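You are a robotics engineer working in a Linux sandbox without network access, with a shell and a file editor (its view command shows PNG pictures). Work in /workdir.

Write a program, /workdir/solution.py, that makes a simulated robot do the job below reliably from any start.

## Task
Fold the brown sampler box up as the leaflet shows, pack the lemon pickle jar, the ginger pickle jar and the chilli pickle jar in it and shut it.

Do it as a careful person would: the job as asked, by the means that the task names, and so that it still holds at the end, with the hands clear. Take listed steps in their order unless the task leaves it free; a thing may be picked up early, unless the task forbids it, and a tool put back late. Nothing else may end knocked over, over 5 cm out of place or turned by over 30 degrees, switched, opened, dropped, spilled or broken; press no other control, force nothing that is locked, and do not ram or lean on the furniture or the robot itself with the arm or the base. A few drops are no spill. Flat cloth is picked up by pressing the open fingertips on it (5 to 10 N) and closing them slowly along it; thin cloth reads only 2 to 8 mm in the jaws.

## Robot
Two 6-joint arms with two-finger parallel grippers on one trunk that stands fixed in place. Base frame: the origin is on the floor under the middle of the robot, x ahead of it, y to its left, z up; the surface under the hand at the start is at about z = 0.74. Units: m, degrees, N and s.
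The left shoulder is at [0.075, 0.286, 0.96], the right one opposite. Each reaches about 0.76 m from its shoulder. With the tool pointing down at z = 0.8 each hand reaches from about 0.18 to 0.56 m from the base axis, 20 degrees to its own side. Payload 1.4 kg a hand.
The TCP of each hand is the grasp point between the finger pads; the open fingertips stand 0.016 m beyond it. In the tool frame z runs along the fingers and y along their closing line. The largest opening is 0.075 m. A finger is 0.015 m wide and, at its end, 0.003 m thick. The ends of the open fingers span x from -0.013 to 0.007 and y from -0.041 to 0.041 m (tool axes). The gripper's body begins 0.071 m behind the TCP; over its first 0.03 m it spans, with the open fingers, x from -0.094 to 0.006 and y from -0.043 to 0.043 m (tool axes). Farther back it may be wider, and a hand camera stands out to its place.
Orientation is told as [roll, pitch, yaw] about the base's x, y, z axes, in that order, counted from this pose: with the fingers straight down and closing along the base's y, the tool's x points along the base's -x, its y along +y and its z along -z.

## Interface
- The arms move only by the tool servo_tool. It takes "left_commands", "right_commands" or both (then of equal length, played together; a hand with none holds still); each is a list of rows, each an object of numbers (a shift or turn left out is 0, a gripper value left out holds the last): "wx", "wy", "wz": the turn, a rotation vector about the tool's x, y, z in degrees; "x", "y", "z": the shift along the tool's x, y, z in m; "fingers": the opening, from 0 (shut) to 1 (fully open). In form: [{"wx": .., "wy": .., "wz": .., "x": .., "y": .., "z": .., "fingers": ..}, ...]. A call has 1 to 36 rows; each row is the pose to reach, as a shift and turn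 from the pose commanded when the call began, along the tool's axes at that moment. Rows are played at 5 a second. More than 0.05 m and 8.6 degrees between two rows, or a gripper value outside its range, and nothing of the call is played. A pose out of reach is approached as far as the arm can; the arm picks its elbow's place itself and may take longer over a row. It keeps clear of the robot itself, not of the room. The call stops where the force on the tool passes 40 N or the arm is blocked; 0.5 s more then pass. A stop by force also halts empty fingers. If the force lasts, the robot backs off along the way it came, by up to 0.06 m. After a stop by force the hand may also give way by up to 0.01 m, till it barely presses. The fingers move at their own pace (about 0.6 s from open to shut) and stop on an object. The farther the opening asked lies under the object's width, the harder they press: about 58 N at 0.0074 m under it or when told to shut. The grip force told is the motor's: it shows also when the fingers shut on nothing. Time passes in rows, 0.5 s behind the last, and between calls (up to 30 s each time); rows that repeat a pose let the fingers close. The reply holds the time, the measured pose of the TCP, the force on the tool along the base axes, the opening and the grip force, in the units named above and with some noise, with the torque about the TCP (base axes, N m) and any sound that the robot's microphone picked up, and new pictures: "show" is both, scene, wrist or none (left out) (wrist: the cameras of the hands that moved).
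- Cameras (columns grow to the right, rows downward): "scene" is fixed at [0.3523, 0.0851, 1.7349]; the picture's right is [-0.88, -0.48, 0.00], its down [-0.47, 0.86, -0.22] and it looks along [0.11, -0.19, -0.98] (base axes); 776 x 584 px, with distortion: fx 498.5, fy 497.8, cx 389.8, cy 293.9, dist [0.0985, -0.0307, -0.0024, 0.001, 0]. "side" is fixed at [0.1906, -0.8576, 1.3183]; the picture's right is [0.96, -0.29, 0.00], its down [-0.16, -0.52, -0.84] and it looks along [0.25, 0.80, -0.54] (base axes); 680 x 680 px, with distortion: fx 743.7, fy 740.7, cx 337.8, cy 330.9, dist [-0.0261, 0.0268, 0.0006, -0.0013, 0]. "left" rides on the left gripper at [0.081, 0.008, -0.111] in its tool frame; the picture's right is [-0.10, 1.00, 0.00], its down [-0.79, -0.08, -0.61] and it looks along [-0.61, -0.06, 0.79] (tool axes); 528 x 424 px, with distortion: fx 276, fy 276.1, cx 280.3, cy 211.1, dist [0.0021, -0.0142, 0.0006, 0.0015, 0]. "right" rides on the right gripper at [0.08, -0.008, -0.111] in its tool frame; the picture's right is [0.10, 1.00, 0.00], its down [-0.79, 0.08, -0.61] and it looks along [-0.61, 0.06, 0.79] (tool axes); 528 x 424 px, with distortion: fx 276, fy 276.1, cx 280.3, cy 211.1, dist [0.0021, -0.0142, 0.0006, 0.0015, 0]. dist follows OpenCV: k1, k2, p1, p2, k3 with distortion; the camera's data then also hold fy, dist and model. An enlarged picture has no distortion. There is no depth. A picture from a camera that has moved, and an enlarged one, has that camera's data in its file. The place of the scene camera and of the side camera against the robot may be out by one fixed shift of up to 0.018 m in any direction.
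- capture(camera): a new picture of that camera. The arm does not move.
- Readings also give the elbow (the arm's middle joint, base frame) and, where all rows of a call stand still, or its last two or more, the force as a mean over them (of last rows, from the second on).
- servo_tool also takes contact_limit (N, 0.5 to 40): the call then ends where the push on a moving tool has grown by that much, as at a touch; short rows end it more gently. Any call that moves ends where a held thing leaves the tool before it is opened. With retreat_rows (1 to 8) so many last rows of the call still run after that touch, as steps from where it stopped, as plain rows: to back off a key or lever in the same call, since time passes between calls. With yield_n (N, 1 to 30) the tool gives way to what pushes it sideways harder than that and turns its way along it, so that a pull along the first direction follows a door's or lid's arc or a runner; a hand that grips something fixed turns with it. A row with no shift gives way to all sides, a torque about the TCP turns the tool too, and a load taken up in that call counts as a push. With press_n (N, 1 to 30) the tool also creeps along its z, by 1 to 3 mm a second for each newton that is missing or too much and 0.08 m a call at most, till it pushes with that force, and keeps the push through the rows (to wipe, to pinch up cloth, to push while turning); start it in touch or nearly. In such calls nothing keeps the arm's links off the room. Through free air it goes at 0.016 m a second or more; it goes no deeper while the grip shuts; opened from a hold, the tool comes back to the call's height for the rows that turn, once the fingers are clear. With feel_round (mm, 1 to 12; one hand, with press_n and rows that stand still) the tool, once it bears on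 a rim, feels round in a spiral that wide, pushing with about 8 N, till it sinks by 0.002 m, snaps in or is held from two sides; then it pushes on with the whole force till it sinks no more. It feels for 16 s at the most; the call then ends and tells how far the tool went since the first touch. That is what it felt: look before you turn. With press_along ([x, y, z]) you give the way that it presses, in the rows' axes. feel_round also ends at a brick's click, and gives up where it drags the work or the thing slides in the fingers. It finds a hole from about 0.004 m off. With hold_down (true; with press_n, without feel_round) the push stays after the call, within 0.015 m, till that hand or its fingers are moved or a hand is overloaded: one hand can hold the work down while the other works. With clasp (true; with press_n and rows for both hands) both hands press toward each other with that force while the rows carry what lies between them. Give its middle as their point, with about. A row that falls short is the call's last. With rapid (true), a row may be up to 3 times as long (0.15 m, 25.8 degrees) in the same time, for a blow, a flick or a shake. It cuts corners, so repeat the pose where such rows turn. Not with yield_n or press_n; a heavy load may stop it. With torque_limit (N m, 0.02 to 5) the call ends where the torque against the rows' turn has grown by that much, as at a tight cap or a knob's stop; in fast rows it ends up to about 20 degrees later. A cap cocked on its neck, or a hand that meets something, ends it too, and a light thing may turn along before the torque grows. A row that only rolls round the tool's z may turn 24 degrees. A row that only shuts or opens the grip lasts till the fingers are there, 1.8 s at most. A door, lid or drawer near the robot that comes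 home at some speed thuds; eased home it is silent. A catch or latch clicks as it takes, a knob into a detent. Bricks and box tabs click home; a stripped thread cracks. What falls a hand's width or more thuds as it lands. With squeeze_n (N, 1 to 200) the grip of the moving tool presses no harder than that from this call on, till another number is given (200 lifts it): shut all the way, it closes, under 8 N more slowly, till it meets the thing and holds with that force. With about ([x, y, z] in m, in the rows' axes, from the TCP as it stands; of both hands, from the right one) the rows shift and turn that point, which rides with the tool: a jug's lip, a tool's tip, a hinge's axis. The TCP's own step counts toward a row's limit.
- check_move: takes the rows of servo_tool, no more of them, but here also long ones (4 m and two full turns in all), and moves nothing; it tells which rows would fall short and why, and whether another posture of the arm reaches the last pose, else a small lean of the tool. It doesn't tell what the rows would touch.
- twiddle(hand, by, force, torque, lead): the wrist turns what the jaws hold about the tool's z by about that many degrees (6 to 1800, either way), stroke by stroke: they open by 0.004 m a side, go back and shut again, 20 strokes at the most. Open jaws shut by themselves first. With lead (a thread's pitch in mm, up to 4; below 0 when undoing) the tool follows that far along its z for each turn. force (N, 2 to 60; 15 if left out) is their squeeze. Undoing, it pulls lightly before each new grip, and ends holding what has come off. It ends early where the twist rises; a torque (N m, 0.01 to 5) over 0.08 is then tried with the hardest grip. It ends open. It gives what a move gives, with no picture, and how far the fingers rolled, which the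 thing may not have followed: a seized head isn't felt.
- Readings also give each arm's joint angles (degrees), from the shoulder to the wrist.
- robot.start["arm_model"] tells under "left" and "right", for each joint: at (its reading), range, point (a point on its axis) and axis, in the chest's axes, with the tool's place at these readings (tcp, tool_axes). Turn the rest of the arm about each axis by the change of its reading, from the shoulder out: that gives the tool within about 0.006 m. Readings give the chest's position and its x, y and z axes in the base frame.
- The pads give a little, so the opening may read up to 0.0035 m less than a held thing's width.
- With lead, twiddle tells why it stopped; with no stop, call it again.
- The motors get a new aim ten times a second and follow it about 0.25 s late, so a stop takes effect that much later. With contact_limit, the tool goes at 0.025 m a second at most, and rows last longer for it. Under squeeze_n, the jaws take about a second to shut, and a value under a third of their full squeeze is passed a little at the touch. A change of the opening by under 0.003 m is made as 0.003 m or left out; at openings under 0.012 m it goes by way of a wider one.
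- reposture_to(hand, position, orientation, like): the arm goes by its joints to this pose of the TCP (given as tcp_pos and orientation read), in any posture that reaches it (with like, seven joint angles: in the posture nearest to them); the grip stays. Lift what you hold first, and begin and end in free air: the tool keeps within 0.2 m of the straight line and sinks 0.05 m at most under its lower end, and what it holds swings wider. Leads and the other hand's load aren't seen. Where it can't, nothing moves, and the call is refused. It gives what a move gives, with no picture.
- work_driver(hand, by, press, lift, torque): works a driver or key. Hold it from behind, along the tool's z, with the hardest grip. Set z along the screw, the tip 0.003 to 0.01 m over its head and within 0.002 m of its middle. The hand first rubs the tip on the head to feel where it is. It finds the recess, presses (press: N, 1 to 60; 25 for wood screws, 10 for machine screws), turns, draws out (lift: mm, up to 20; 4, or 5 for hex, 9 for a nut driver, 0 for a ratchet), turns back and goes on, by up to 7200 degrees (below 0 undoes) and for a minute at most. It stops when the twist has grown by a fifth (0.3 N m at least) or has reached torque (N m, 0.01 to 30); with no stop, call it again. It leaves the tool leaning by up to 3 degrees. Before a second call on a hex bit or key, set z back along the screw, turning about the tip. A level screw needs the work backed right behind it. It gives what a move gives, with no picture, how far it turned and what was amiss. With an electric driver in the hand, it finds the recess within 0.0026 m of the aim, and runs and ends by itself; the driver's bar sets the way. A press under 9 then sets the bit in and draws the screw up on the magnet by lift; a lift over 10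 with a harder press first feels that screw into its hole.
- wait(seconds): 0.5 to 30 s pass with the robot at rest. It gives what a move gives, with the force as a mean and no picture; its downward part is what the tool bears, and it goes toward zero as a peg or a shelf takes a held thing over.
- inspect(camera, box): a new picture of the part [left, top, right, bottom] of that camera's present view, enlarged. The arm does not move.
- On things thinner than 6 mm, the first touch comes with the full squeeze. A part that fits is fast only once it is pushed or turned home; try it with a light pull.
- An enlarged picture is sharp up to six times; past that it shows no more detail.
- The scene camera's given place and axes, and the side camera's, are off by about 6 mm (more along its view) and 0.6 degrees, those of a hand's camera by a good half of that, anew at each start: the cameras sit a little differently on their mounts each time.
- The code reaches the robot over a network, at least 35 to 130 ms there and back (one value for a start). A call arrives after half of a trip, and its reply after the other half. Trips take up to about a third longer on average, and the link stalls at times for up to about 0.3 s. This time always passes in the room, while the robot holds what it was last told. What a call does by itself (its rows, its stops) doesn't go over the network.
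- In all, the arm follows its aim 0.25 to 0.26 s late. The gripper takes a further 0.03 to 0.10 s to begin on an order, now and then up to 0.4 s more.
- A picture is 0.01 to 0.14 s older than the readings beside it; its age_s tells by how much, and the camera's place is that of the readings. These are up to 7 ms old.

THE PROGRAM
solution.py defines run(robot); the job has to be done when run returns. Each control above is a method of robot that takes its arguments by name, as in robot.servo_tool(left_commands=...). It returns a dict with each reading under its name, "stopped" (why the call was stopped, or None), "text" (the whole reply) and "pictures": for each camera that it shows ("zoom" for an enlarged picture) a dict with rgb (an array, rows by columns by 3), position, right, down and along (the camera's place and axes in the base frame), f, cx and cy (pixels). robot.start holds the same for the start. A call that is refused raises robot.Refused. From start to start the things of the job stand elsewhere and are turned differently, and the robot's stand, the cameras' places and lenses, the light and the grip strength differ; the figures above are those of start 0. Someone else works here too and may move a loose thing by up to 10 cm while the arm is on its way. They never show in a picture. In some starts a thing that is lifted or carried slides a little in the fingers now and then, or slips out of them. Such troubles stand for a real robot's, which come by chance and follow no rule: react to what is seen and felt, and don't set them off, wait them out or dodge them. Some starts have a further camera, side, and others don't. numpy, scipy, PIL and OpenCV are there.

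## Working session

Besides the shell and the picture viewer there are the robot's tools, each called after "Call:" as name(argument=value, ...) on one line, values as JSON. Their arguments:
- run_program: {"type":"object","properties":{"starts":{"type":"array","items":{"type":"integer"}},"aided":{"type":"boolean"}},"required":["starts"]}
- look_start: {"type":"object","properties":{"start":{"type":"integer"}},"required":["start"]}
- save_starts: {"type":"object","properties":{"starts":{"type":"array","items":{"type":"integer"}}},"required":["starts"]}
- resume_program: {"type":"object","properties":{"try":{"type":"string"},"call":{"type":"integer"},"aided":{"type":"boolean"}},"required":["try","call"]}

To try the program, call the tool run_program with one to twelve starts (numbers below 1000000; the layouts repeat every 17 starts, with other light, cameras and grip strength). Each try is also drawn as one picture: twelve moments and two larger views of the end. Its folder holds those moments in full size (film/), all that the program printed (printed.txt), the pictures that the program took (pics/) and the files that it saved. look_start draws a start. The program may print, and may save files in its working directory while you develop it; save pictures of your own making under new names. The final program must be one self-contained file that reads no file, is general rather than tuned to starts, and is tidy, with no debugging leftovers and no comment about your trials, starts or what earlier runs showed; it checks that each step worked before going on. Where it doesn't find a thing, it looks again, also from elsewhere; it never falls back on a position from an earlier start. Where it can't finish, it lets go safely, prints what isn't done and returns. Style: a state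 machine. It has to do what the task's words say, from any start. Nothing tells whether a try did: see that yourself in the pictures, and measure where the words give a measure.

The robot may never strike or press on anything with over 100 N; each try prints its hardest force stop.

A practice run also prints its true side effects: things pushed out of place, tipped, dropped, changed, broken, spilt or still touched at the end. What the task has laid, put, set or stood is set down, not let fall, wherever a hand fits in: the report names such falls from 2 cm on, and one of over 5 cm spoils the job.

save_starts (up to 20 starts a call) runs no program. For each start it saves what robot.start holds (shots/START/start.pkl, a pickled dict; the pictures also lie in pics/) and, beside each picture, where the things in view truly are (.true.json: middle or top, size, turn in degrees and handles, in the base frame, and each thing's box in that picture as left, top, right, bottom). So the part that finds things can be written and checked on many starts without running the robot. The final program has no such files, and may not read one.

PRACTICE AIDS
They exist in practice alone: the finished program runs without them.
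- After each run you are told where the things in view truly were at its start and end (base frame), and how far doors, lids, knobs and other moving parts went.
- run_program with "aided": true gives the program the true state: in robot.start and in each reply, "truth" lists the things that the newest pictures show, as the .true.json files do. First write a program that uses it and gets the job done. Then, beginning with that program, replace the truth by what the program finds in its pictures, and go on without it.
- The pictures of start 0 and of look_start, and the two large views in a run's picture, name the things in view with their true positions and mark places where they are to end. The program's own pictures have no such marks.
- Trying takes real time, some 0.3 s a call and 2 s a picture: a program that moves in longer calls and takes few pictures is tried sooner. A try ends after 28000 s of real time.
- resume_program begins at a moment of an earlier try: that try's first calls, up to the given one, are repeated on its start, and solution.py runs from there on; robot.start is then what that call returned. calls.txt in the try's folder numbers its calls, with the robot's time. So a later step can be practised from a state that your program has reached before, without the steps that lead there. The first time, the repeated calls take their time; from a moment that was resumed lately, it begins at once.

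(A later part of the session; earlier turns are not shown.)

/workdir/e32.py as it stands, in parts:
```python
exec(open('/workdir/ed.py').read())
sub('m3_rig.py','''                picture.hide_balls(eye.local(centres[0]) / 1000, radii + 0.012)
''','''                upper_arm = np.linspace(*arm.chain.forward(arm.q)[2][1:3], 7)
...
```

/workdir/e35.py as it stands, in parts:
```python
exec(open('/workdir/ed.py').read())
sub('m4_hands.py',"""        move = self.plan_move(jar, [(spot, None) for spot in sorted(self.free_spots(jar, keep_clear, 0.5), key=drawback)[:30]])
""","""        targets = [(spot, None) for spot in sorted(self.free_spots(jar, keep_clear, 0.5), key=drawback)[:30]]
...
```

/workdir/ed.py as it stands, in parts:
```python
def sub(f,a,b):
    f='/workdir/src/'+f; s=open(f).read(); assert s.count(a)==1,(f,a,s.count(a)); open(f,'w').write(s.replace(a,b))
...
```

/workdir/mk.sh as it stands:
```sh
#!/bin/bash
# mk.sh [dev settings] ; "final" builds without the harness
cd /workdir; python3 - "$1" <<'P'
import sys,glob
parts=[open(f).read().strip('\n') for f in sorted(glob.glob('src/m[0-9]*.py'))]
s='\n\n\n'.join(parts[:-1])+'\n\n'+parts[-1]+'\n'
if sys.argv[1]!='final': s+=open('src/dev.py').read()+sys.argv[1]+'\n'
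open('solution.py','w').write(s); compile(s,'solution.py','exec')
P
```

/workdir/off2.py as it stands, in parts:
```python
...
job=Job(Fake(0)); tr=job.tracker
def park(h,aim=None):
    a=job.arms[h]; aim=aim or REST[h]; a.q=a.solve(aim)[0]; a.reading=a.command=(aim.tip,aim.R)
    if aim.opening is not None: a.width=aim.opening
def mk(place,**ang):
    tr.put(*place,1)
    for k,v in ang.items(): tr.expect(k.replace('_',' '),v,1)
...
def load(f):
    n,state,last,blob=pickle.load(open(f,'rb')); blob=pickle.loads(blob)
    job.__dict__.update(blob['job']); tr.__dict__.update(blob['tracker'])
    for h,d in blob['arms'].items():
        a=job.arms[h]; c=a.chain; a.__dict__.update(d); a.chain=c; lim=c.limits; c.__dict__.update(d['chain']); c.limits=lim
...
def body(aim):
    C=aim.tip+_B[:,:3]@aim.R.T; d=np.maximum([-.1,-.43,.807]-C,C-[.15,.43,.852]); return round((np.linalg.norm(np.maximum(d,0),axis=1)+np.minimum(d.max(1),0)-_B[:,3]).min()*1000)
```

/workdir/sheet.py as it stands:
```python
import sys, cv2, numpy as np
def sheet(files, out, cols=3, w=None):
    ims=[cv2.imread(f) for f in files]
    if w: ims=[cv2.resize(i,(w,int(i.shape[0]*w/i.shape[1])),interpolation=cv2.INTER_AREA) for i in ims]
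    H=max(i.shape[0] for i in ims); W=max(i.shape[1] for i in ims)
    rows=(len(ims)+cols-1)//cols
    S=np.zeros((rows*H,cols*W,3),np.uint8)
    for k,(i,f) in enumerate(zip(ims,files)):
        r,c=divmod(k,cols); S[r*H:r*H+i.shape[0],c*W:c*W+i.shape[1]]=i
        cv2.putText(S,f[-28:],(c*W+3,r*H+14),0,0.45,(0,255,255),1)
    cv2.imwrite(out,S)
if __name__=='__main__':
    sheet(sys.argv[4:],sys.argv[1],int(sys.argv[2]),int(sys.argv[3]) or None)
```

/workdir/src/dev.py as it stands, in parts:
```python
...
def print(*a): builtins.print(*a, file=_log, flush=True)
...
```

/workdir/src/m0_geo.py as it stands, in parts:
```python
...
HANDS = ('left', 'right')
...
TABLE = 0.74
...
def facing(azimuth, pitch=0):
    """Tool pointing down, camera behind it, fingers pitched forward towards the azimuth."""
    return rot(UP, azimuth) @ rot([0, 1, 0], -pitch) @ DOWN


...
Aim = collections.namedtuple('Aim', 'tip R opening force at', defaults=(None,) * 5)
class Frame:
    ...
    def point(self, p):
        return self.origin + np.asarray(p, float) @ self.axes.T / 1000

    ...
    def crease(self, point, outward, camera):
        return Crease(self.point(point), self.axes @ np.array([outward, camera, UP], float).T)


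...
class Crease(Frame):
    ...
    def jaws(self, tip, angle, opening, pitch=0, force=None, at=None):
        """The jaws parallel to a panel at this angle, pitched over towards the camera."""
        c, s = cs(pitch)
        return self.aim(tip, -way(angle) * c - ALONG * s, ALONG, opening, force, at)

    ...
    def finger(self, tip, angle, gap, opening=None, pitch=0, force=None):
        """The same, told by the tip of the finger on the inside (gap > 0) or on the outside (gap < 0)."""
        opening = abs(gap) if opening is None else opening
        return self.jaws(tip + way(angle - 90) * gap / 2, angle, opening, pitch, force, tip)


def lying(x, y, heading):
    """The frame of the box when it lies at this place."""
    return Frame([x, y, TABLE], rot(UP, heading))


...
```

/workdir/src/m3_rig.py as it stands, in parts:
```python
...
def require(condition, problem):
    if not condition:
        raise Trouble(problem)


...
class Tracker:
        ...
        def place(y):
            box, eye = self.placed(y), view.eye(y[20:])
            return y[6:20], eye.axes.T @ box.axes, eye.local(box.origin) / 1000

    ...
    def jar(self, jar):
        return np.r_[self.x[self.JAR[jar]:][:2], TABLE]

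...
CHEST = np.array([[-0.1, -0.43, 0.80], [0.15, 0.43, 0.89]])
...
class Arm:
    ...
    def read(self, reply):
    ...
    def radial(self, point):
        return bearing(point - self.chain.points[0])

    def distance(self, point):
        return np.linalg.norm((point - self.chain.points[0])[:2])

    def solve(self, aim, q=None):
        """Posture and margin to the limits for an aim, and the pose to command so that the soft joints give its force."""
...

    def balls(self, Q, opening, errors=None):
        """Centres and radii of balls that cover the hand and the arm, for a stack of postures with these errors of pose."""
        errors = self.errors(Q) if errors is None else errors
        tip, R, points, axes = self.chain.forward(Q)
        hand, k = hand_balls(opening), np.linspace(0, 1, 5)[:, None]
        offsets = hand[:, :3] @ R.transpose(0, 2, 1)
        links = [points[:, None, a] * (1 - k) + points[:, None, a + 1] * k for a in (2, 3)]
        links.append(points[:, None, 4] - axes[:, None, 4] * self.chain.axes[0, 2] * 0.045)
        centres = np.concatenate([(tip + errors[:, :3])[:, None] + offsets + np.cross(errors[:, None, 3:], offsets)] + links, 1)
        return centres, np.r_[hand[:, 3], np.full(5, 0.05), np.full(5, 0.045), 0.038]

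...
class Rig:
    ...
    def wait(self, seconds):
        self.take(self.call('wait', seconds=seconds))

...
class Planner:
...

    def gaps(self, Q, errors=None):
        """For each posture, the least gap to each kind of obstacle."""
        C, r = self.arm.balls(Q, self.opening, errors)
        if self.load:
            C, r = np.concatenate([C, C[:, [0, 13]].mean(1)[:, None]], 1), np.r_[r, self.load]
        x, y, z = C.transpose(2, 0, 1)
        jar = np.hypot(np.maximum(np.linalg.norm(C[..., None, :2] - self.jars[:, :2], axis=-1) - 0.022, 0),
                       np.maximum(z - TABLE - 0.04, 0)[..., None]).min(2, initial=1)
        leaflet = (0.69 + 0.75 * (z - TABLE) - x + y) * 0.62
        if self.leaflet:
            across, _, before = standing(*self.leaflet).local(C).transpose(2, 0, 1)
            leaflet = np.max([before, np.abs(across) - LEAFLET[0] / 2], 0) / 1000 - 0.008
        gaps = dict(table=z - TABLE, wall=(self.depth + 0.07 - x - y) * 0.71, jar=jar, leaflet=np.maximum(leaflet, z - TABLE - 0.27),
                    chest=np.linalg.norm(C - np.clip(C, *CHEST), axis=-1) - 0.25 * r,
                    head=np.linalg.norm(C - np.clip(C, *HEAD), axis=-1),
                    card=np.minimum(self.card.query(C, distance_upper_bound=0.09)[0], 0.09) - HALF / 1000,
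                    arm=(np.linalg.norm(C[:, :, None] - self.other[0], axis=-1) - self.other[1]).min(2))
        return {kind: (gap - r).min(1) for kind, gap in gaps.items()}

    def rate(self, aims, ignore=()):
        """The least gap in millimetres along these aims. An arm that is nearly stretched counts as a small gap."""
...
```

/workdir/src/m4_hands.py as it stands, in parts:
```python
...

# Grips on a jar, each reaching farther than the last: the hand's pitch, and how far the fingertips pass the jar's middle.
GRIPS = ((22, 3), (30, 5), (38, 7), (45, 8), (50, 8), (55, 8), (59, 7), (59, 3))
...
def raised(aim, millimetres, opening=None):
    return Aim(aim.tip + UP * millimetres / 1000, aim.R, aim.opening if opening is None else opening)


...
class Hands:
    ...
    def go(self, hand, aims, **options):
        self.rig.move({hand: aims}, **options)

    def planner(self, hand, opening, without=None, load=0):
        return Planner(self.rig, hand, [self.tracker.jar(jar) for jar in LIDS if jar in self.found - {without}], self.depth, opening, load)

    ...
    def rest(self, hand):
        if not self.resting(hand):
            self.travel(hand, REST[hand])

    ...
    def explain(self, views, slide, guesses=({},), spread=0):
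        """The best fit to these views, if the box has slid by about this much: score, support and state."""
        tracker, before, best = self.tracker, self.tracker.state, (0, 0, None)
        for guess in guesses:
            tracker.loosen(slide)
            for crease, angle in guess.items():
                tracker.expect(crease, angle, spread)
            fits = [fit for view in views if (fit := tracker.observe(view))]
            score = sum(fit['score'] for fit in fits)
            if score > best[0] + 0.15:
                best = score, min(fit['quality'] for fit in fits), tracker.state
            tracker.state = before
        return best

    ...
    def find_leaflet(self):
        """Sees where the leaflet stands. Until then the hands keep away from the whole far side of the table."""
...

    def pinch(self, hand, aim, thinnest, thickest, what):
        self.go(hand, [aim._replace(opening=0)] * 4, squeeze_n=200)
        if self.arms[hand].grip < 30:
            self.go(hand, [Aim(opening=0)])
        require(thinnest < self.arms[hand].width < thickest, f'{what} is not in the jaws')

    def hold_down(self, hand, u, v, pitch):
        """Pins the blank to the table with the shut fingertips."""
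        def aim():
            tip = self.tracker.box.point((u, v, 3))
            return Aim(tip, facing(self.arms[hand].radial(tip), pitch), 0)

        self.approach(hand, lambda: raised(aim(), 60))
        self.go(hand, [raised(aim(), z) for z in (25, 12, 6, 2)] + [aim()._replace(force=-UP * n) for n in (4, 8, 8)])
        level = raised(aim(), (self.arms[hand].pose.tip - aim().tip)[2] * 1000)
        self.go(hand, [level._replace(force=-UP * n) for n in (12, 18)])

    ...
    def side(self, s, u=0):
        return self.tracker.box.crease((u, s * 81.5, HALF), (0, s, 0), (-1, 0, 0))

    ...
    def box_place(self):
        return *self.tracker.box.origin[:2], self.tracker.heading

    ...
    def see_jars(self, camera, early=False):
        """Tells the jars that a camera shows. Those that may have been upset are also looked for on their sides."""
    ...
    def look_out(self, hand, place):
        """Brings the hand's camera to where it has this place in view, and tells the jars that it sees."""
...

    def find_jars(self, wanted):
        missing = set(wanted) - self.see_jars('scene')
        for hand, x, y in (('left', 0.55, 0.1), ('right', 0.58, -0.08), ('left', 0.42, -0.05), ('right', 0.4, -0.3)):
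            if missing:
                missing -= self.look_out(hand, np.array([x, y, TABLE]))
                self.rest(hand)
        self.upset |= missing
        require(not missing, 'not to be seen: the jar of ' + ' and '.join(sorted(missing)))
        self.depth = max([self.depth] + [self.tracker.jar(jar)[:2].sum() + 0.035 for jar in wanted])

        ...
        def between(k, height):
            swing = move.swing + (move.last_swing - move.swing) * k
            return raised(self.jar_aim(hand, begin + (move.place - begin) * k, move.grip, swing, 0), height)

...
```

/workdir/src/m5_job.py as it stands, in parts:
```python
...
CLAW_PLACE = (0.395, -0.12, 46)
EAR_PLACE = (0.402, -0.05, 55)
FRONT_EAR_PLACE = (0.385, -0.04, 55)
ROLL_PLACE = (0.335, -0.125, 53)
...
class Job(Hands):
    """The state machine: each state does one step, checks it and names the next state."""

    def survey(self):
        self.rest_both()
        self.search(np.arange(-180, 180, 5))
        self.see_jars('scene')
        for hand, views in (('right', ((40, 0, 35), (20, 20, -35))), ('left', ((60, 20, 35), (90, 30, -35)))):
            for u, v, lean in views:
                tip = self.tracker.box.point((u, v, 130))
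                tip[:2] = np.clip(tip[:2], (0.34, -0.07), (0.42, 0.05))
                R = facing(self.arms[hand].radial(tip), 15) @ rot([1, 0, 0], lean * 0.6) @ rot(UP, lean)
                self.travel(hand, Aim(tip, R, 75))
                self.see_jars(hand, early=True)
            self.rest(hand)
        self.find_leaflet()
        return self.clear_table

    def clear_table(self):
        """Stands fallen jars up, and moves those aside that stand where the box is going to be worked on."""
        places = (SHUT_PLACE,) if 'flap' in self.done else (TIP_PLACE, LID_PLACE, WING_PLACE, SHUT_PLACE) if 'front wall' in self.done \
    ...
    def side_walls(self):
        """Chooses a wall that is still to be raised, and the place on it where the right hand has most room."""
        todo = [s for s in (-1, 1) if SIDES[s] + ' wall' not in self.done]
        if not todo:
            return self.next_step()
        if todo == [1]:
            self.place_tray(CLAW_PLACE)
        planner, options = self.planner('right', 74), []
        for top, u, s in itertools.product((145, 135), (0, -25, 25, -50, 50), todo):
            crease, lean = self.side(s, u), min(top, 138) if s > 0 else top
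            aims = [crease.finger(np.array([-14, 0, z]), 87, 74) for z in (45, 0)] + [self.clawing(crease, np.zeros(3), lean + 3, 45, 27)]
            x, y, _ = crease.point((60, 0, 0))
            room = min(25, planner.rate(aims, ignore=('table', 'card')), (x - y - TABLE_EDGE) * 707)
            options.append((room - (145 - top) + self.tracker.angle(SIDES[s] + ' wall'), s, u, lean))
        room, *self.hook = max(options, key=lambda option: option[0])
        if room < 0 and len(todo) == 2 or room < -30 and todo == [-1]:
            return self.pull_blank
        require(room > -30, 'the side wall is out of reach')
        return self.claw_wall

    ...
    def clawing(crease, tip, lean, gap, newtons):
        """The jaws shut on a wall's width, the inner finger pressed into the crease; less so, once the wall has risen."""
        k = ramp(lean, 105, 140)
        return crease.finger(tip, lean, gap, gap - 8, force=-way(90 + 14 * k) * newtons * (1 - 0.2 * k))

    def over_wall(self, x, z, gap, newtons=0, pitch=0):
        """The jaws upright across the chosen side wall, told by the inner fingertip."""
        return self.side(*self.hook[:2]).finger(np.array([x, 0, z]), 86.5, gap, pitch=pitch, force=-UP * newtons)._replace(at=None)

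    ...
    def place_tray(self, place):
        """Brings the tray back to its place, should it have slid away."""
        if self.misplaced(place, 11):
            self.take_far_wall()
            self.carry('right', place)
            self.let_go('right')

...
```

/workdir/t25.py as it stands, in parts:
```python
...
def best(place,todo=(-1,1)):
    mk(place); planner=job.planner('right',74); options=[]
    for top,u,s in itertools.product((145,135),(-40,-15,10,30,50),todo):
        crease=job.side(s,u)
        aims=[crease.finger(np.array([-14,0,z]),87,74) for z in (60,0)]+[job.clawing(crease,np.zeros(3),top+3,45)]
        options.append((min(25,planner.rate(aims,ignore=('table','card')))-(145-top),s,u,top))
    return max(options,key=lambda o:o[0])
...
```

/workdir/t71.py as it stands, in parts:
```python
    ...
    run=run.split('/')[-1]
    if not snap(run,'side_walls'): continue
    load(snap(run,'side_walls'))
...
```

```bash
cd /workdir && sed -i "s/'side_walls'/'claw_wall'/g" t71.py && python3 t71.py; python3 - <<'E'
exec(open('/workdir/off2.py').read())
load('/workdir/runs/118_start203/snap145.pkl'); print(job.hook, job.box_place())
a=job.arms['right']; q=None
for at in ((-14, 20, 73.5), (-14, 7, 73.5), (-8, 6, 55),(-3,18,8)):
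    aim=job.over_wall(*at,pitch=16); q,m,(t,R)=a.solve(aim,q); print(body(aim),body(Aim(t,R)),m,t*1000,np.degrees(q))
E
```

```text
118_start187 0 lean [-2. -5.  1.] [0. 0. 1.]
   dx 0 pinch 56/55 m55 | claw 79/79 m24 | NBE 23/19 m23 | FBE 106/106 m43 | NFE 87/84 m22 | FFE 173/164 m41 | beside 28/28 m13 | low 184/181 m41
   dx 0.015 pinch 71/70 m58 | claw 94/94 m19 | NBE 38/34 m26 | FBE 121/121 m41 | NFE 102/99 m23 | FFE 188/179 m33 | beside 39/39 m15 | low 199/196 m37
118_start190 3 lean [-3. -9.  0.] [-4. -2. -2.]
   dx 0 pinch 59/55 m58 | claw 85/79 m17 | NBE 31/19 m26 | FBE 112/106 m38 | NFE 97/84 m20 | FFE 174/164 m37 | beside 34/28 m12 | low 186/181 m36
   dx 0.015 pinch 74/70 m61 | claw 99/93 m13 | NBE 46/34 m29 | FBE 127/121 m36 | NFE 112/99 m21 | FFE 188/179 m27 | beside 47/39 m13 | low 201/196 m32
118_start191 4 lean [ 5. -0.  1.] [-2.  2.  1.]
   dx 0 pinch 57/55 m56 | claw 81/79 m19 | NBE 27/19 m24 | FBE 110/106 m40 | NFE 91/84 m18 | FFE 166/164 m44 | beside 30/28 m9 | low 179/181 m42
   dx 0.015 pinch 72/70 m59 | claw 95/93 m15 | NBE 42/34 m27 | FBE 125/121 m38 | NFE 106/99 m20 | FFE 181/179 m36 | beside 42/39 m11 | low 194/196 m38
118_start193 6 lean [ -7. -16.  -2.] [-6.  7. -0.]
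   dx 0 pinch 64/55 m57 | claw 89/79 m18 | NBE 26/19 m25 | FBE 111/106 m39 | NFE 95/84 m23 | FFE 176/164 m33 | beside 34/28 m14 | low 190/181 m32
   dx 0.015 pinch 79/70 m60 | claw 103/93 m14 | NBE 42/34 m27 | FBE 126/121 m37 | NFE 110/99 m24 | FFE 191/179 m22 | beside 47/39 m16 | low 205/196 m28
118_start194 7 lean [4. 1. 1.] [0. 2. 1.]
   dx 0 pinch 59/55 m55 | claw 82/79 m23 | NBE 18/19 m23 | FBE 106/106 m43 | NFE 80/84 m22 | FFE 168/164 m47 | beside 22/28 m13 | low 179/181 m41
   dx 0.015 pinch 74/70 m58 | claw 96/93 m19 | NBE 34/34 m26 | FBE 121/121 m41 | NFE 95/99 m23 | FFE 183/179 m39 | beside 32/39 m15 | low 194/196 m41
118_start200 13 lean [9. 8. 2.] [ 2.  5. -0.]
   dx 0 pinch 55/55 m54 | claw 79/79 m24 | NBE 20/19 m23 | FBE 104/106 m43 | NFE 78/84 m19 | FFE 163/164 m51 | beside 25/28 m10 | low 175/181 m41
   dx 0.015 pinch 70/70 m57 | claw 93/93 m20 | NBE 35/34 m25 | FBE 119/121 m41 | NFE 93/99 m21 | FFE 178/179 m44 | beside 34/39 m12 | low 190/196 m41
118_start203 16 lean [9. 4. 4.] [ 20. -22.   3.]
   dx 0 pinch 32/55 m50 | claw 47/79 m41 | NBE 2/19 m20 | FBE 90/106 m41 | NFE 84/84 m17 | FFE 162/164 m50 | beside 33/28 m8 | low 174/181 m40
   dx 0.015 pinch 47/70 m53 | claw 62/94 m37 | NBE 18/34 m22 | FBE 105/121 m44 | NFE 99/99 m19 | FFE 177/179 m43 | beside 42/39 m10 | low 189/196 m39
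[1, -50, 138] (np.float64(0.39455126058735973), np.float64(-0.12434341834841989), np.float64(45.96441958874882))
22 -7 37.07055740602406 [273. -49. 779.] [ 53.  15. 137.   2.  98.   7.]
20 -9 36.24808366213063 [273. -49. 766.] [ 53.  17. 138.  -1.  98.   7.]
22 -6 36.10644425921386 [276. -52. 765.] [ 52.  17. 138.  -1.  97.   7.]
37 9 36.481100739757345 [291. -67. 779.] [ 48.  14. 138.   2.  96.   3.]
```

```bash
cd /workdir && python3 - <<'E'
import pickle,glob,collections
c=collections.Counter()
for run in sorted(glob.glob('runs/11[0-8]_*')):
    seen=set()
    for f in sorted(glob.glob(run+'/snap*.pkl')):
        n,state,last,blob=pickle.load(open(f,'rb'))
        if state=='bend_wall':
            h=pickle.loads(blob)['job']['hook']; seen.add(tuple(h))
    c.update(seen)
print(sorted(c.items()))
E
```

```text
[((-1, -50, 145), 4), ((-1, -25, 145), 5), ((-1, 0, 145), 20), ((-1, 25, 145), 2), ((1, -50, 138), 26), ((1, -50, 145), 1), ((1, 25, 138), 1), ((1, 50, 138), 2)]
```

```bash
cd /workdir && grep -n "pinch" runs/118_start203/trace.txt | head -30; sed -n 50,62p runs/118_start203/calls.txt | cut -c1-400; echo; for r in 118_start187 118_start190 118_start191 118_start193 118_start194 118_start200; do grep "pinch_wall" runs/$r/trace.txt | grep -v carry| head -4; echo; done
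```

```text
14:25 pinch<grip_jar:1480 l tip[224.  28.  13.] F[-0.  2. -0.] |2| w42.9 g51
34:53 pinch_wall:1765 r tip[   1. -102.    6.] F[-1. -1.  2.] |2| w54.9 g0
35:55 pinch_wall:1766 r tip[ -1. -82.  22.] F[ 1. -2.  8.] |8| w7.5 g5
36:56 pinch<pinch_wall:1767 r tip[ -0. -81.  21.] F[ 0. -1. 10.] |10| w7.5 g7
37:57 pinch<pinch_wall:1767 r tip[ -0. -81.  21.] F[-0. -1.  8.] |8| w7.5 g7
47:78 pinch_wall:1765 r tip[   2. -102.    6.] F[ 1. -1.  1.] |2| w54.9 g0
48:80 pinch_wall:1766 r tip[  0. -81.  22.] F[-1. -2.  9.] |9| w7.5 g6
49:81 pinch<pinch_wall:1767 r tip[  0. -80.  20.] F[ 2. -1.  9.] |9| w7.3 g5
50:82 pinch<pinch_wall:1767 r tip[  0. -80.  20.] F[ 0. -0.  9.] |9| w7.3 g5
60:103 pinch_wall:1765 r tip[  -1. -101.    6.] F[-3. -0.  1.] |3| w55.1 g0
61:105 pinch_wall:1766 r tip[  1. -82.  20.] F[ 2. -1.  0.] |2| w7.8 g3
62:106 pinch<pinch_wall:1767 r tip[  0. -80.  19.] F[ 2. -2.  3.] |4| w2.3 g36
63:108 carry<pinch_wall:1771 r tip[ -47. -208.   19.] F[-3.  2.  3.] |5| w2.3 g36
68:120 pinch<take_far_wall:1316 r tip[-41. -84.  23.] F[-1. -1.  1.] |2| w2.1 g51
86:146 pinch_wall:1765 r tip[-49. 101.  23.] F[ 4. -0. -2.] |5| w73.6 g0
103:177 pinch_wall:1765 r tip[-51. 102.  25.] F[ 1. -0.  2.] |2| w73.3 g0
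104:178 pinch_wall:1766 r tip[-51.  85.  37.] F[ 4.  2. -1.] |4| w7.3 g2
105:179 pinch<pinch_wall:1767 r tip[-51.  81.  39.] F[-2.  0. 12.] |13| w4.2 g50
106:181 carry<pinch_wall:1771 r tip[-12. 140.  55.] F[ 1. -1. -0.] |1| w1.8 g38
111:193 pinch<take_far_wall:1316 r tip[-42. -83.  23.] F[-0. -1.  1.] |1| w2.1 g51
50 110.5 s capture
51 112.6 s servo_tool
52 112.7 s capture
53 114.5 s servo_tool
54 117.0 s servo_tool
55 118.3 s servo_tool
56 119.8 s servo_tool
57 120.7 s servo_tool
58 120.8 s inspect
59 121.0 s capture
60 121.3 s capture
61 122.7 s servo_tool
62 123.6 s servo_tool

55 pinch_wall:1765 r tip[   0. -102.    6.] F[ 1. -2.  2.] |3| w54.7 g0
56 pinch_wall:1766 r tip[ -0. -80.  19.] F[-2.  2.  0.] |3| w8.4 g2
57 pinch<pinch_wall:1767 r tip[ -1. -79.  17.] F[ 1. -2. -0.] |3| w2.3 g32
97 pinch_wall:1765 r tip[-51. 101.   6.] F[-1.  1.  1.] |2| w55.5 g0

41 pinch_wall:1765 r tip[ -49. -104.    7.] F[ 2. -3.  2.] |4| w54.9 g0
42 pinch_wall:1766 r tip[-51. -79.  18.] F[-1. -1. -0.] |2| w8.0 g3
43 pinch<pinch_wall:1767 r tip[-51. -78.  17.] F[ 1. -4.  0.] |4| w2.1 g37
83 pinch_wall:1765 r tip[-51. 101.   6.] F[-1.  0.  1.] |2| w54.9 g0

73 pinch_wall:1765 r tip[ 24. 101.   7.] F[-1.  1.  1.] |2| w55.4 g0
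74 pinch_wall:1766 r tip[25. 82. 20.] F[ 2.  0. -0.] |2| w7.4 g2
75 pinch<pinch_wall:1767 r tip[24. 81. 19.] F[-1.  1.  1.] |2| w2.2 g41
106 pinch_wall:1765 r tip[ -50. -103.    7.] F[ 1. -2.  2.] |3| w55.3 g0

66 pinch_wall:1765 r tip[  -1. -103.    8.] F[-0. -1.  5.] |5| w54.4 g0
67 pinch_wall:1766 r tip[ -1. -82.  19.] F[ 2. -2. -1.] |3| w7.2 g2
68 pinch<pinch_wall:1767 r tip[ -1. -81.  19.] F[ 0. -3.  3.] |4| w2.4 g37
99 pinch_wall:1765 r tip[-49. 100.   6.] F[-1.  1.  4.] |4| w55.2 g0

63 pinch_wall:1765 r tip[ -24. -101.    6.] F[-1.  0.  1.] |1| w54.6 g0
65 pinch_wall:1766 r tip[-24. -80.  20.] F[ 1. -0. -1.] |1| w7.8 g3
66 pinch<pinch_wall:1767 r tip[-25. -80.  19.] F[-0. -0.  3.] |3| w2.1 g58
98 pinch_wall:1765 r tip[-49. 102.   7.] F[-0.  1.  0.] |1| w55.4 g0

74 pinch_wall:1765 r tip[-49. 103.   7.] F[-1.  2.  2.] |3| w54.6 g0
75 pinch_wall:1766 r tip[-50.  83.  19.] F[-1.  1.  0.] |2| w8.4 g3
76 pinch<pinch_wall:1767 r tip[-50.  81.  18.] F[-0.  1.  1.] |1| w2.2 g55
109 pinch_wall:1765 r tip[ -25. -102.    5.] F[ 2. -1. -1.] |2| w55.2 g0
```

```bash
cd /workdir && cat > /tmp/p.py <<'E'
exec(open('/workdir/ed.py').read())
sub('m4_hands.py', """            if score > best[0] + 0.15:""", """            if score > best[0] + (0.5 if best[2] else 0.15):""")
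between('m4_hands.py', "    def find_jars(self, wanted):", "        self.upset |= missing", """    def find_jars(self, wanted):
        \"\"\"Looks for jars with the fixed camera, and then with the hands: first where they were last seen.\"\"\"
        missing = set(wanted) - self.see_jars('scene')
        last_seen = [(min(HANDS, key=lambda hand: self.arms[hand].distance(place)), *place[:2]) for place in map(self.tracker.jar, missing & self.found)]
        for hand, x, y in last_seen + LOOKOUTS:
            if missing:
                missing -= self.look_out(hand, np.array([x, y, TABLE]))
                self.rest(hand)
""")
sub('m4_hands.py', """# Grips on a jar, each""", """# The places of the table that a hand looks at in search of a jar.
LOOKOUTS = [('left', 0.55, 0.1), ('right', 0.58, -0.08), ('left', 0.45, 0.2), ('left', 0.42, -0.05), ('right', 0.4, -0.3)]

# Grips on a jar, each""")
# planner: chest by read pose too
between('m3_rig.py', "    def gaps(self, Q, errors=None):", "        x, y, z = C.transpose", """    def balls(self, Q, errors):
        C, r = self.arm.balls(Q, self.opening, errors)
        return (np.concatenate([C, C[:, [0, 13]].mean(1)[:, None]], 1), np.r_[r, self.load]) if self.load else (C, r)

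    def gaps(self, Q, errors=None):
        \"\"\"For each posture, the least gap to each kind of obstacle. The robot keeps clear of its own body by its readings.\"\"\"
        C, r = self.balls(Q, errors)
        true_and_read = np.array([C, self.balls(Q, np.zeros((len(Q), 6)))[0]])
""")
sub('m3_rig.py', """chest=np.linalg.norm(C - np.clip(C, *CHEST), axis=-1) - 0.25 * r,""", """chest=np.linalg.norm(true_and_read - np.clip(true_and_read, *CHEST), axis=-1).min(0) - 0.25 * r,""")
sub('m3_rig.py', """    def balls(self, Q, opening, errors=None):""", """    def setback(self, aim):
        \"\"\"How much nearer to the chest than it truly is the hand's body is read at this aim.\"\"\"
        tip, R = self.solve(aim)[2]
        return (aim.tip - tip + (aim.R - R) @ (0.05, 0, -0.12))[0]

    def balls(self, Q, opening, errors=None):""")
E
cat ed.py; python3 /tmp/p.py; grep -n "CLAW_PLACE\|EAR_PLACE" src/*.py t70.py | cut -c1-200
```

```text
def sub(f,a,b):
    f='/workdir/src/'+f; s=open(f).read(); assert s.count(a)==1,(f,a,s.count(a)); open(f,'w').write(s.replace(a,b))
def between(f,a,b,new):
    f='/workdir/src/'+f; s=open(f).read(); assert s.count(a)==1,(f,a,s.count(a)); i=s.index(a); j=len(s) if b is None else s.index(b,i+1); open(f,'w').write(s[:i]+new+s[j:])
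src/m5_job.py:4:CLAW_PLACE = (0.395, -0.12, 46)
src/m5_job.py:5:EAR_PLACE = (0.402, -0.05, 55)
src/m5_job.py:6:FRONT_EAR_PLACE = (0.385, -0.04, 55)
src/m5_job.py:50:            else (CLAW_PLACE, EAR_PLACE, FRONT_EAR_PLACE, ROLL_PLACE)
src/m5_job.py:72:            self.place_tray(CLAW_PLACE)
src/m5_job.py:92:        offset = self.tracker.box.local(lying(*EAR_PLACE).origin)
src/m5_job.py:154:        self.carry('right', CLAW_PLACE if self.hook[0] < 0 and 'near wall' not in self.done else EAR_PLACE)
src/m5_job.py:176:        self.place_tray(EAR_PLACE)
src/m5_job.py:194:        self.carry('right', FRONT_EAR_PLACE)
```

```bash
cd /workdir && cat > /tmp/p.py <<'E'
exec(open('/workdir/ed.py').read())
sub('m4_hands.py', "for place in map(self.tracker.jar, missing & self.found)]", "\n                     for place in map(self.tracker.jar, sorted(missing & self.found))]")
sub('m4_hands.py', "*place[:2]) \n", "*place[:2])\n")
E
python3 /tmp/p.py; cat > t72.py <<'E'
exec(open('/workdir/off2.py').read())
def snaps(run,name):
    return [f for f in sorted(glob.glob(f'/workdir/runs/{run}/snap*.pkl')) if pickle.load(open(f,'rb'))[1]==name]
for run in ('118_start187','118_start194','118_start200','118_start203'):
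    load(snaps(run,'claw_wall')[0]); mk(CLAW_PLACE,far_wall=80,near_wall=0); park('left'); pl=job.planner('right',74); print(run)
    for u in (0,-25,25,-50,50):
        cr=job.side(1,u); job.hook=(1,u,138)
        aims=[cr.finger(np.array([-14,0,z]),87,74) for z in (45,0)]+[job.clawing(cr,np.zeros(3),141,45,27)]
        p=job.over_wall(-14,7,73.5,pitch=16); x,y,_=cr.point((60,0,0))
        t,R=job.arms['right'].solve(p)[2]
        print('  ',u,round(pl.rate(aims,ignore=('table','card'))),round(pl.rate([p],ignore=('table','card'))),round((x-y-.3)*707,1),'body',body(Aim(t,R)))
E
python3 t72.py
```

```text
118_start187
   0 42 54 10.5 body 56
   -25 50 37 11.0 body 39
   25 31 71 10.1 body 74
   -50 43 19 11.4 body 21
   50 18 71 9.7 body 91
118_start194
   0 42 54 10.5 body 59
   -25 51 36 11.0 body 41
   25 31 71 10.1 body 76
   -50 42 19 11.4 body 24
   50 18 71 9.7 body 93
118_start200
   0 43 54 10.5 body 55
   -25 52 36 11.0 body 38
   25 33 71 10.1 body 73
   -50 42 19 11.4 body 20
   50 20 72 9.7 body 90
118_start203
   0 52 30 10.5 body 32
   -25 34 13 11.0 body 14
   25 46 48 10.1 body 49
   -50 16 -5 11.4 body -4
   50 36 66 9.7 body 67
```

```bash
cd /workdir && cat > /tmp/p.py <<'E'
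exec(open('/workdir/ed.py').read())
sub('m5_job.py', "aims = [crease.finger(np.array([-14, 0, z]), 87, 74) for z in (45, 0)] + [self.clawing(crease, np.zeros(3), lean + 3, 45, 27)]",
 "aims = [crease.finger(np.array([-14, 0, z]), 87, 74, pitch=pitch) for z, pitch in ((45, 0), (7, 16), (0, 0))]\n            aims.append(self.clawing(crease, np.zeros(3), lean + 3, 45, 27))")
sub('m5_job.py', "else (CLAW_PLACE, EAR_PLACE, FRONT_EAR_PLACE, ROLL_PLACE)", "else (CLAW_PLACE, self.ear_place, FRONT_EAR_PLACE, ROLL_PLACE)")
sub('m5_job.py', "not in self.done else EAR_PLACE)", "not in self.done else self.ear_place)")
sub('m5_job.py', "self.place_tray(EAR_PLACE)", "self.place_tray(self.ear_place)")
sub('m5_job.py', """        self.find_leaflet()
        return self.clear_table
""", """        self.find_leaflet()
        setback = self.arms['right'].setback(Aim(lying(*EAR_PLACE).point((-80, 80, 20)), facing(self.arms['right'].radial(lying(*EAR_PLACE).origin))))
        self.ear_place = np.add(EAR_PLACE, (max(setback - 0.004, 0), 0, 0))
        return self.clear_table
""")
sub('m5_job.py', """next state.\"\"\"

""", """next state.\"\"\"
    ear_place, hook = EAR_PLACE, None

""")
between('m4_hands.py', "    def pinch(self, hand, aim", "    def hold_down", """    def pinch(self, hand, aim, thinnest, thickest, what):
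        self.go(hand, [aim._replace(opening=0)] * 4, squeeze_n=200)
        if self.arms[hand].grip < 30:
            self.go(hand, [Aim(opening=0)])
        if self.arms[hand].grip < 30 and self.arms[hand].width > thickest:
            arm = self.arms[hand]
            def tell(s): print('   EXP', s, arm.width, arm.grip, arm.force)
            tell('start'); self.rig.wait(3); tell('wait')
            self.go(hand, [raised(aim, 5, 0)] * 3); tell('raise')
            self.go(hand, [raised(aim, 5, arm.width + 8)] * 2); tell('open')
            self.go(hand, [aim._replace(opening=0)] * 4); tell('shut')
        require(thinnest < self.arms[hand].width < thickest, f'{what} is not in the jaws')

""")
E
python3 /tmp/p.py; python3 rs.py 118_start203 | head; ./mk.sh "WATCH={};STOP='bend_wall';RECOVER=False"; python3 - <<'E'
exec(open('/workdir/off2.py').read())
for run in ('118_start187','118_start193','118_start194','118_start200','118_start203'):
    load([f for f in sorted(glob.glob(f'/workdir/runs/{run}/snap*.pkl')) if pickle.load(open(f,'rb'))[1]=='claw_wall'][0]); self=job
    print(self.arms['right'].setback(Aim(lying(*EAR_PLACE).point((-80, 80, 20)), facing(self.arms['right'].radial(lying(*EAR_PLACE).origin)))))
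E
```

```text
survey log 0 t 0.0 tool []
clear_table log 18 t 46.3 tool [18]
clear_table log 30 t 69.0 tool [30]
claw_wall log 31 t 69.0 tool [30]
claw_wall log 41 t 92.0 tool [40]
claw_wall log 50 t 110.3 tool [49]
pinch_wall log 52 t 112.6 tool [51]
recover log 60 t 120.7 tool [57]
clear_table log 74 t 149.9 tool [74]
claw_wall log 75 t 149.9 tool [74]
0.0006421076188195297
-0.006206436241255457
0.0004155708826591028
0.0019285990407031197
0.02236113685650099
```

Call:
resume_program(try="118_start203", call=51, aided=true)

```text
start 203: the program ran to its end; ended at 125 s after 9 calls; force stops 0; side effects: sampler left side is still touched; picture: runs/119_start203/film.png
truly, at the start (base frame, m): brown sampler box middle [0.338, -0.038, 0.741], turned 142.0 degrees; lemon pickle jar middle [0.453, 0.157, 0.76], turned 134.0 degrees; brown sampler box inside top [0.337, -0.039, 0.743], turned 142.0 degrees; ginger pickle jar middle [0.55, 0.144, 0.76], turned -141.0 degrees; chilli pickle jar middle [0.661, 0.144, 0.76], turned -177.0 degrees; brown sampler box right front ear middle [0.325, 0.116, 0.741], turned to -0.0 degrees (shut 90.0, open 0.0); brown sampler box inner wall middle [0.441, 0.093, 0.741], turned to 0.0 degrees (shut 90.0, open 0.0); brown sampler box back wall middle [0.269, -0.125, 0.741], turned to -0.0 degrees (shut 90.0, open 0.0); brown sampler box wall top middle [0.424, 0.072, 0.741], turned to -0.0 degrees (shut 90.0, open 0.0); brown sampler box left back ear middle [0.353, -0.19, 0.741], turned to 0.0 degrees (shut 90.0, open 0.0); brown sampler box front wall middle [0.407, 0.05, 0.741], turned to -0.0 degrees (shut 90.0, open 0.0); brown sampler box left side middle [0.421, -0.103, 0.741], turned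 to 0.0 degrees (shut 90.0, open 0.0); brown sampler box right side middle [0.255, 0.028, 0.741], turned to 0.0 degrees (shut 90.0, open 0.0); brown sampler box lid middle [0.203, -0.208, 0.741], turned to 0.0 degrees (shut 90.0, open 0.0); brown sampler box left lid wing middle [0.277, -0.27, 0.741], turned to 0.0 degrees (shut 90.0, open 0.0); brown sampler box right back ear middle [0.186, -0.059, 0.741], turned to 0.0 degrees (shut 90.0, open 0.0)
truly, at the end (base frame, m): brown sampler box middle [0.391, -0.116, 0.741], turned 136.0 degrees; lemon pickle jar middle [0.547, 0.216, 0.76], turned 144.0 degrees; brown sampler box inside top [0.39, -0.117, 0.743], turned 136.0 degrees; ginger pickle jar middle [0.55, 0.144, 0.76], turned -141.0 degrees; chilli pickle jar middle [0.661, 0.144, 0.76], turned -177.0 degrees; brown sampler box left side middle [0.451, -0.175, 0.766], turned to 85.0 degrees (shut 90.0, open 0.0); brown sampler box left back ear middle [0.373, -0.254, 0.766], turned to 0.1 degrees (shut 90.0, open 0.0); brown sampler box left front ear middle [0.529, -0.094, 0.766], turned to 0.0 degrees (shut 90.0, open 0.0); brown sampler box back wall middle [0.313, -0.195, 0.742], turned to 0.0 degrees (shut 90.0, open 0.0); brown sampler box front wall middle [0.469, -0.037, 0.742], turned to 0.3 degrees (shut 90.0, open 0.0); brown sampler box wall top middle [0.488, -0.017, 0.742], turned to -0.0 degrees (shut 90.0, open 0.0); brown sampler box right side middle [0.315, -0.042, 0.742], turned to 0.7 degrees (shut 90.0, open 0.0); brown sampler box inner wall middle [0.508, 0.003, 0.742], turned to -0.0 degrees (shut 90.0, open 0.0); leaflet middle [0.597, -0.317, 0.873], turned -144.0 degrees; brown sampler box left lid wing middle [0.305, -0.341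, 0.742], turned to 0.0 degrees (shut 90.0, open 0.0); brown sampler box right back ear middle [0.238, -0.121, 0.742], turned to 0.1 degrees (shut 90.0, open 0.0)
truly, parts that move: brown sampler box right front ear turns from 90 (shut) to 0 (open) degrees: -0 at the start, -0 to 0.1 on the way, 0.1 at the end; brown sampler box inner wall turns from 90 (shut) to 0 (open) degrees: 0 at the start, 0 to 0 on the way, -0 at the end; brown sampler box back wall turns from 90 (shut) to 0 (open) degrees: -0 at the start, -0 to 0.1 on the way, 0 at the end; brown sampler box wall top turns from 90 (shut) to 0 (open) degrees: -0 at the start, -0 to -0 on the way, -0 at the end; brown sampler box left back ear turns from 90 (shut) to 0 (open) degrees: 0 at the start, 0 to 0.1 on the way, 0.1 at the end; brown sampler box front wall turns from 90 (shut) to 0 (open) degrees: -0 at the start, -0 to 0.3 on the way, 0.3 at the end; brown sampler box left side turns from 90 (shut) to 0 (open) degrees: 0 at the start, 0 to 87.2 on the way, 85 at the end; brown sampler box right side turns from 90 (shut) to 0 (open) degrees: 0 at the start, 0 to 0.7 on the way, 0.7 at the end
```

```bash
cd /workdir && cat runs/119_start203/log.txt; cat runs/119_start203/trace.txt; ls runs/119_start203
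```

```text
resumed 0.0004 /workdir/runs/118_start203/snap052.pkl
== pinch_wall call 52 t113 cpu1
   ! pinch_wall:1791 stopped in row 7 (right hand): the held thing left the tool
  a0 R pinch_wall:1795 0:2.0/0.65 15:2.3/0.93 Fwa=84-0 box(339 -37 51 t0) err(0 -3 -0.4)
  a1 SR carry<pinch_wall:1796 0:20.2/0.68 box(391 -116 46 t0) err(3 0 -0.5)
== bend_wall call 61 t124 cpu3
END call 61 t124 cpu3
53 pinch_wall:1790 r tip[   1. -103.    6.] F[-1.  1.  1.] |2| w54.9 g0
55 pinch_wall:1791 r tip[ -1. -79.  23.] F[-5.  1.  8.] |9| w8.6 g7
56 pinch<pinch_wall:1792 r tip[ -1. -75.  23.] F[-4.  2. 12.] |13| w2.6 g22
57 pinch<pinch_wall:1792 r tip[ -1. -75.  23.] F[-4.  2. 13.] |14| w2.6 g22
59 carry<pinch_wall:1796 r tip[ -31. -172.   25.] F[-0.  1.  1.] |1| w2.6 g22
a000.png
a001.png
a002.png
calls.txt
film
film.png
log.txt
pics
printed.txt
snap052.pkl
snap061.pkl
solution.py
trace.txt
```

```bash
cd /workdir && cat > /tmp/p.py <<'E'
exec(open('/workdir/ed.py').read())
between('m4_hands.py', "    def pinch(self, hand, aim", "    def hold_down", """    def pinch(self, hand, aim, thinnest, thickest, what):
        \"\"\"Shuts the jaws. Where the grip stays weak, as on card that is wedged askew, they are eased and shut anew.\"\"\"
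        arm = self.arms[hand]
        self.go(hand, [aim._replace(opening=0)] * 4, squeeze_n=200)
        for eased in (0, 8, 14):
            if arm.grip < 30:
                self.go(hand, [aim._replace(opening=arm.width + eased)] * 3 + [aim._replace(opening=0)] * 5 if eased else [Aim(opening=0)])
        require(thinnest < arm.width < thickest, f'{what} is not in the jaws')

""")
E
python3 /tmp/p.py; ./mk.sh "WATCH={};STOP='bend_wall';RECOVER=False"
```

```text
(no output)
```

Call:
resume_program(try="118_start203", call=51, aided=false)

```text
start 203: the program ran to its end; ended at 136 s after 11 calls; force stops 0; side effects: sampler left side is still touched; picture: runs/120_start203/film.png
truly, at the start (base frame, m): brown sampler box middle [0.338, -0.038, 0.741], turned 142.0 degrees; lemon pickle jar middle [0.453, 0.157, 0.76], turned 134.0 degrees; brown sampler box inside top [0.337, -0.039, 0.743], turned 142.0 degrees; ginger pickle jar middle [0.55, 0.144, 0.76], turned -141.0 degrees; chilli pickle jar middle [0.661, 0.144, 0.76], turned -177.0 degrees; brown sampler box right front ear middle [0.325, 0.116, 0.741], turned to -0.0 degrees (shut 90.0, open 0.0); brown sampler box inner wall middle [0.441, 0.093, 0.741], turned to 0.0 degrees (shut 90.0, open 0.0); brown sampler box back wall middle [0.269, -0.125, 0.741], turned to -0.0 degrees (shut 90.0, open 0.0); brown sampler box wall top middle [0.424, 0.072, 0.741], turned to -0.0 degrees (shut 90.0, open 0.0); brown sampler box left back ear middle [0.353, -0.19, 0.741], turned to 0.0 degrees (shut 90.0, open 0.0); brown sampler box front wall middle [0.407, 0.05, 0.741], turned to -0.0 degrees (shut 90.0, open 0.0); brown sampler box left side middle [0.421, -0.103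, 0.741], turned to 0.0 degrees (shut 90.0, open 0.0); brown sampler box right side middle [0.255, 0.028, 0.741], turned to 0.0 degrees (shut 90.0, open 0.0); brown sampler box lid middle [0.203, -0.208, 0.741], turned to 0.0 degrees (shut 90.0, open 0.0); brown sampler box left lid wing middle [0.277, -0.27, 0.741], turned to 0.0 degrees (shut 90.0, open 0.0); brown sampler box right back ear middle [0.186, -0.059, 0.741], turned to 0.0 degrees (shut 90.0, open 0.0)
truly, at the end (base frame, m): brown sampler box middle [0.392, -0.112, 0.741], turned 136.0 degrees; lemon pickle jar middle [0.547, 0.216, 0.76], turned 144.0 degrees; brown sampler box inside top [0.391, -0.113, 0.743], turned 136.0 degrees; ginger pickle jar middle [0.55, 0.144, 0.76], turned -141.0 degrees; chilli pickle jar middle [0.661, 0.144, 0.76], turned -177.0 degrees; brown sampler box left side middle [0.452, -0.171, 0.766], turned to 82.1 degrees (shut 90.0, open 0.0); brown sampler box left back ear middle [0.375, -0.25, 0.766], turned to 0.1 degrees (shut 90.0, open 0.0); brown sampler box left front ear middle [0.531, -0.091, 0.766], turned to 0.0 degrees (shut 90.0, open 0.0); brown sampler box back wall middle [0.314, -0.191, 0.741], turned to 0.0 degrees (shut 90.0, open 0.0); brown sampler box front wall middle [0.47, -0.032, 0.742], turned to 0.5 degrees (shut 90.0, open 0.0); brown sampler box wall top middle [0.489, -0.013, 0.742], turned to 0.0 degrees (shut 90.0, open 0.0); leaflet middle [0.597, -0.317, 0.873], turned -144.0 degrees; brown sampler box inner wall middle [0.508, 0.007, 0.742], turned to -0.0 degrees (shut 90.0, open 0.0); brown sampler box right side middle [0.316, -0.038, 0.742], turned to 0.4 degrees (shut 90.0, open 0.0); brown sampler box left lid wing middle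 [0.306, -0.337, 0.742], turned to 0.1 degrees (shut 90.0, open 0.0); brown sampler box right back ear middle [0.239, -0.117, 0.742], turned to 0.0 degrees (shut 90.0, open 0.0)
truly, parts that move: brown sampler box right front ear turns from 90 (shut) to 0 (open) degrees: -0 at the start, -0 to -0 on the way, 0 at the end; brown sampler box inner wall turns from 90 (shut) to 0 (open) degrees: 0 at the start, 0 to 0 on the way, -0 at the end; brown sampler box back wall turns from 90 (shut) to 0 (open) degrees: -0 at the start, -0 to 0.2 on the way, 0 at the end; brown sampler box wall top turns from 90 (shut) to 0 (open) degrees: -0 at the start, -0 to -0 on the way, 0 at the end; brown sampler box left back ear turns from 90 (shut) to 0 (open) degrees: 0 at the start, 0 to 0.1 on the way, 0.1 at the end; brown sampler box front wall turns from 90 (shut) to 0 (open) degrees: -0 at the start, -0 to 0.5 on the way, 0.5 at the end; brown sampler box left side turns from 90 (shut) to 0 (open) degrees: 0 at the start, 0 to 82.1 on the way, 82.1 at the end; brown sampler box right side turns from 90 (shut) to 0 (open) degrees: 0 at the start, 0 to 0.4 on the way, 0.4 at the end
```

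```bash
cd /workdir && cat runs/120_start203/log.txt; cat runs/120_start203/trace.txt
```

```text
resumed 0.0 /workdir/runs/119_start203/snap052.pkl
== pinch_wall call 52 t113 cpu1
   ! pinch_wall:1787 stopped in row 7 (right hand): the held thing left the tool
== bend_wall call 63 t136 cpu3
END call 63 t136 cpu3
53 pinch_wall:1786 r tip[  -0. -102.    5.] F[0. 0. 0.] |0| w54.9 g0
55 pinch_wall:1787 r tip[ -0. -82.  22.] F[-4.  1.  3.] |5| w7.5 g5
56 pinch<pinch_wall:1788 r tip[ -0. -81.  21.] F[ 0. -1.  8.] |9| w7.8 g6
57 pinch<pinch_wall:1788 r tip[ -0. -81.  21.] F[ 1. -3.  9.] |9| w7.8 g6
58 pinch<pinch_wall:1788 r tip[ -0. -77.  21.] F[-4.  1.  7.] |8| w7.3 g7
59 pinch<pinch_wall:1788 r tip[ -4. -65.  28.] F[-7.  3. 27.] |28| w2.3 g51
61 carry<pinch_wall:1792 r tip[ -28. -182.   33.] F[ 3. -3.  5.] |6| w2.1 g51
```

```bash
cd /workdir && ls runs/120_start203 runs/120_start203/pics runs/120_start203/film; python3 sheet.py v/a.png 3 520 runs/118_start203/a018.png runs/118_start203/a020.png runs/118_start203/a017.png runs/120_start203/a000.png runs/119_start203/a000.png runs/118_start203/a038.png
```

```text
runs/120_start203:
a000.png
a001.png
a002.png
calls.txt
film
film.png
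log.txt
pics
printed.txt
snap052.pkl
snap063.pkl
solution.py
trace.txt

runs/120_start203/film:
00_110s.png
01_110s.png
02_117s.png
03_117s.png
04_117s.png
05_128s.png
06_128s.png
07_136s.png
08_136s.png
09_136s.png
10_136s.png
11_136s.png

runs/120_start203/pics:
080_right.json
080_right.png
083_zoom.json
083_zoom.png
084_right.json
084_right.png
```

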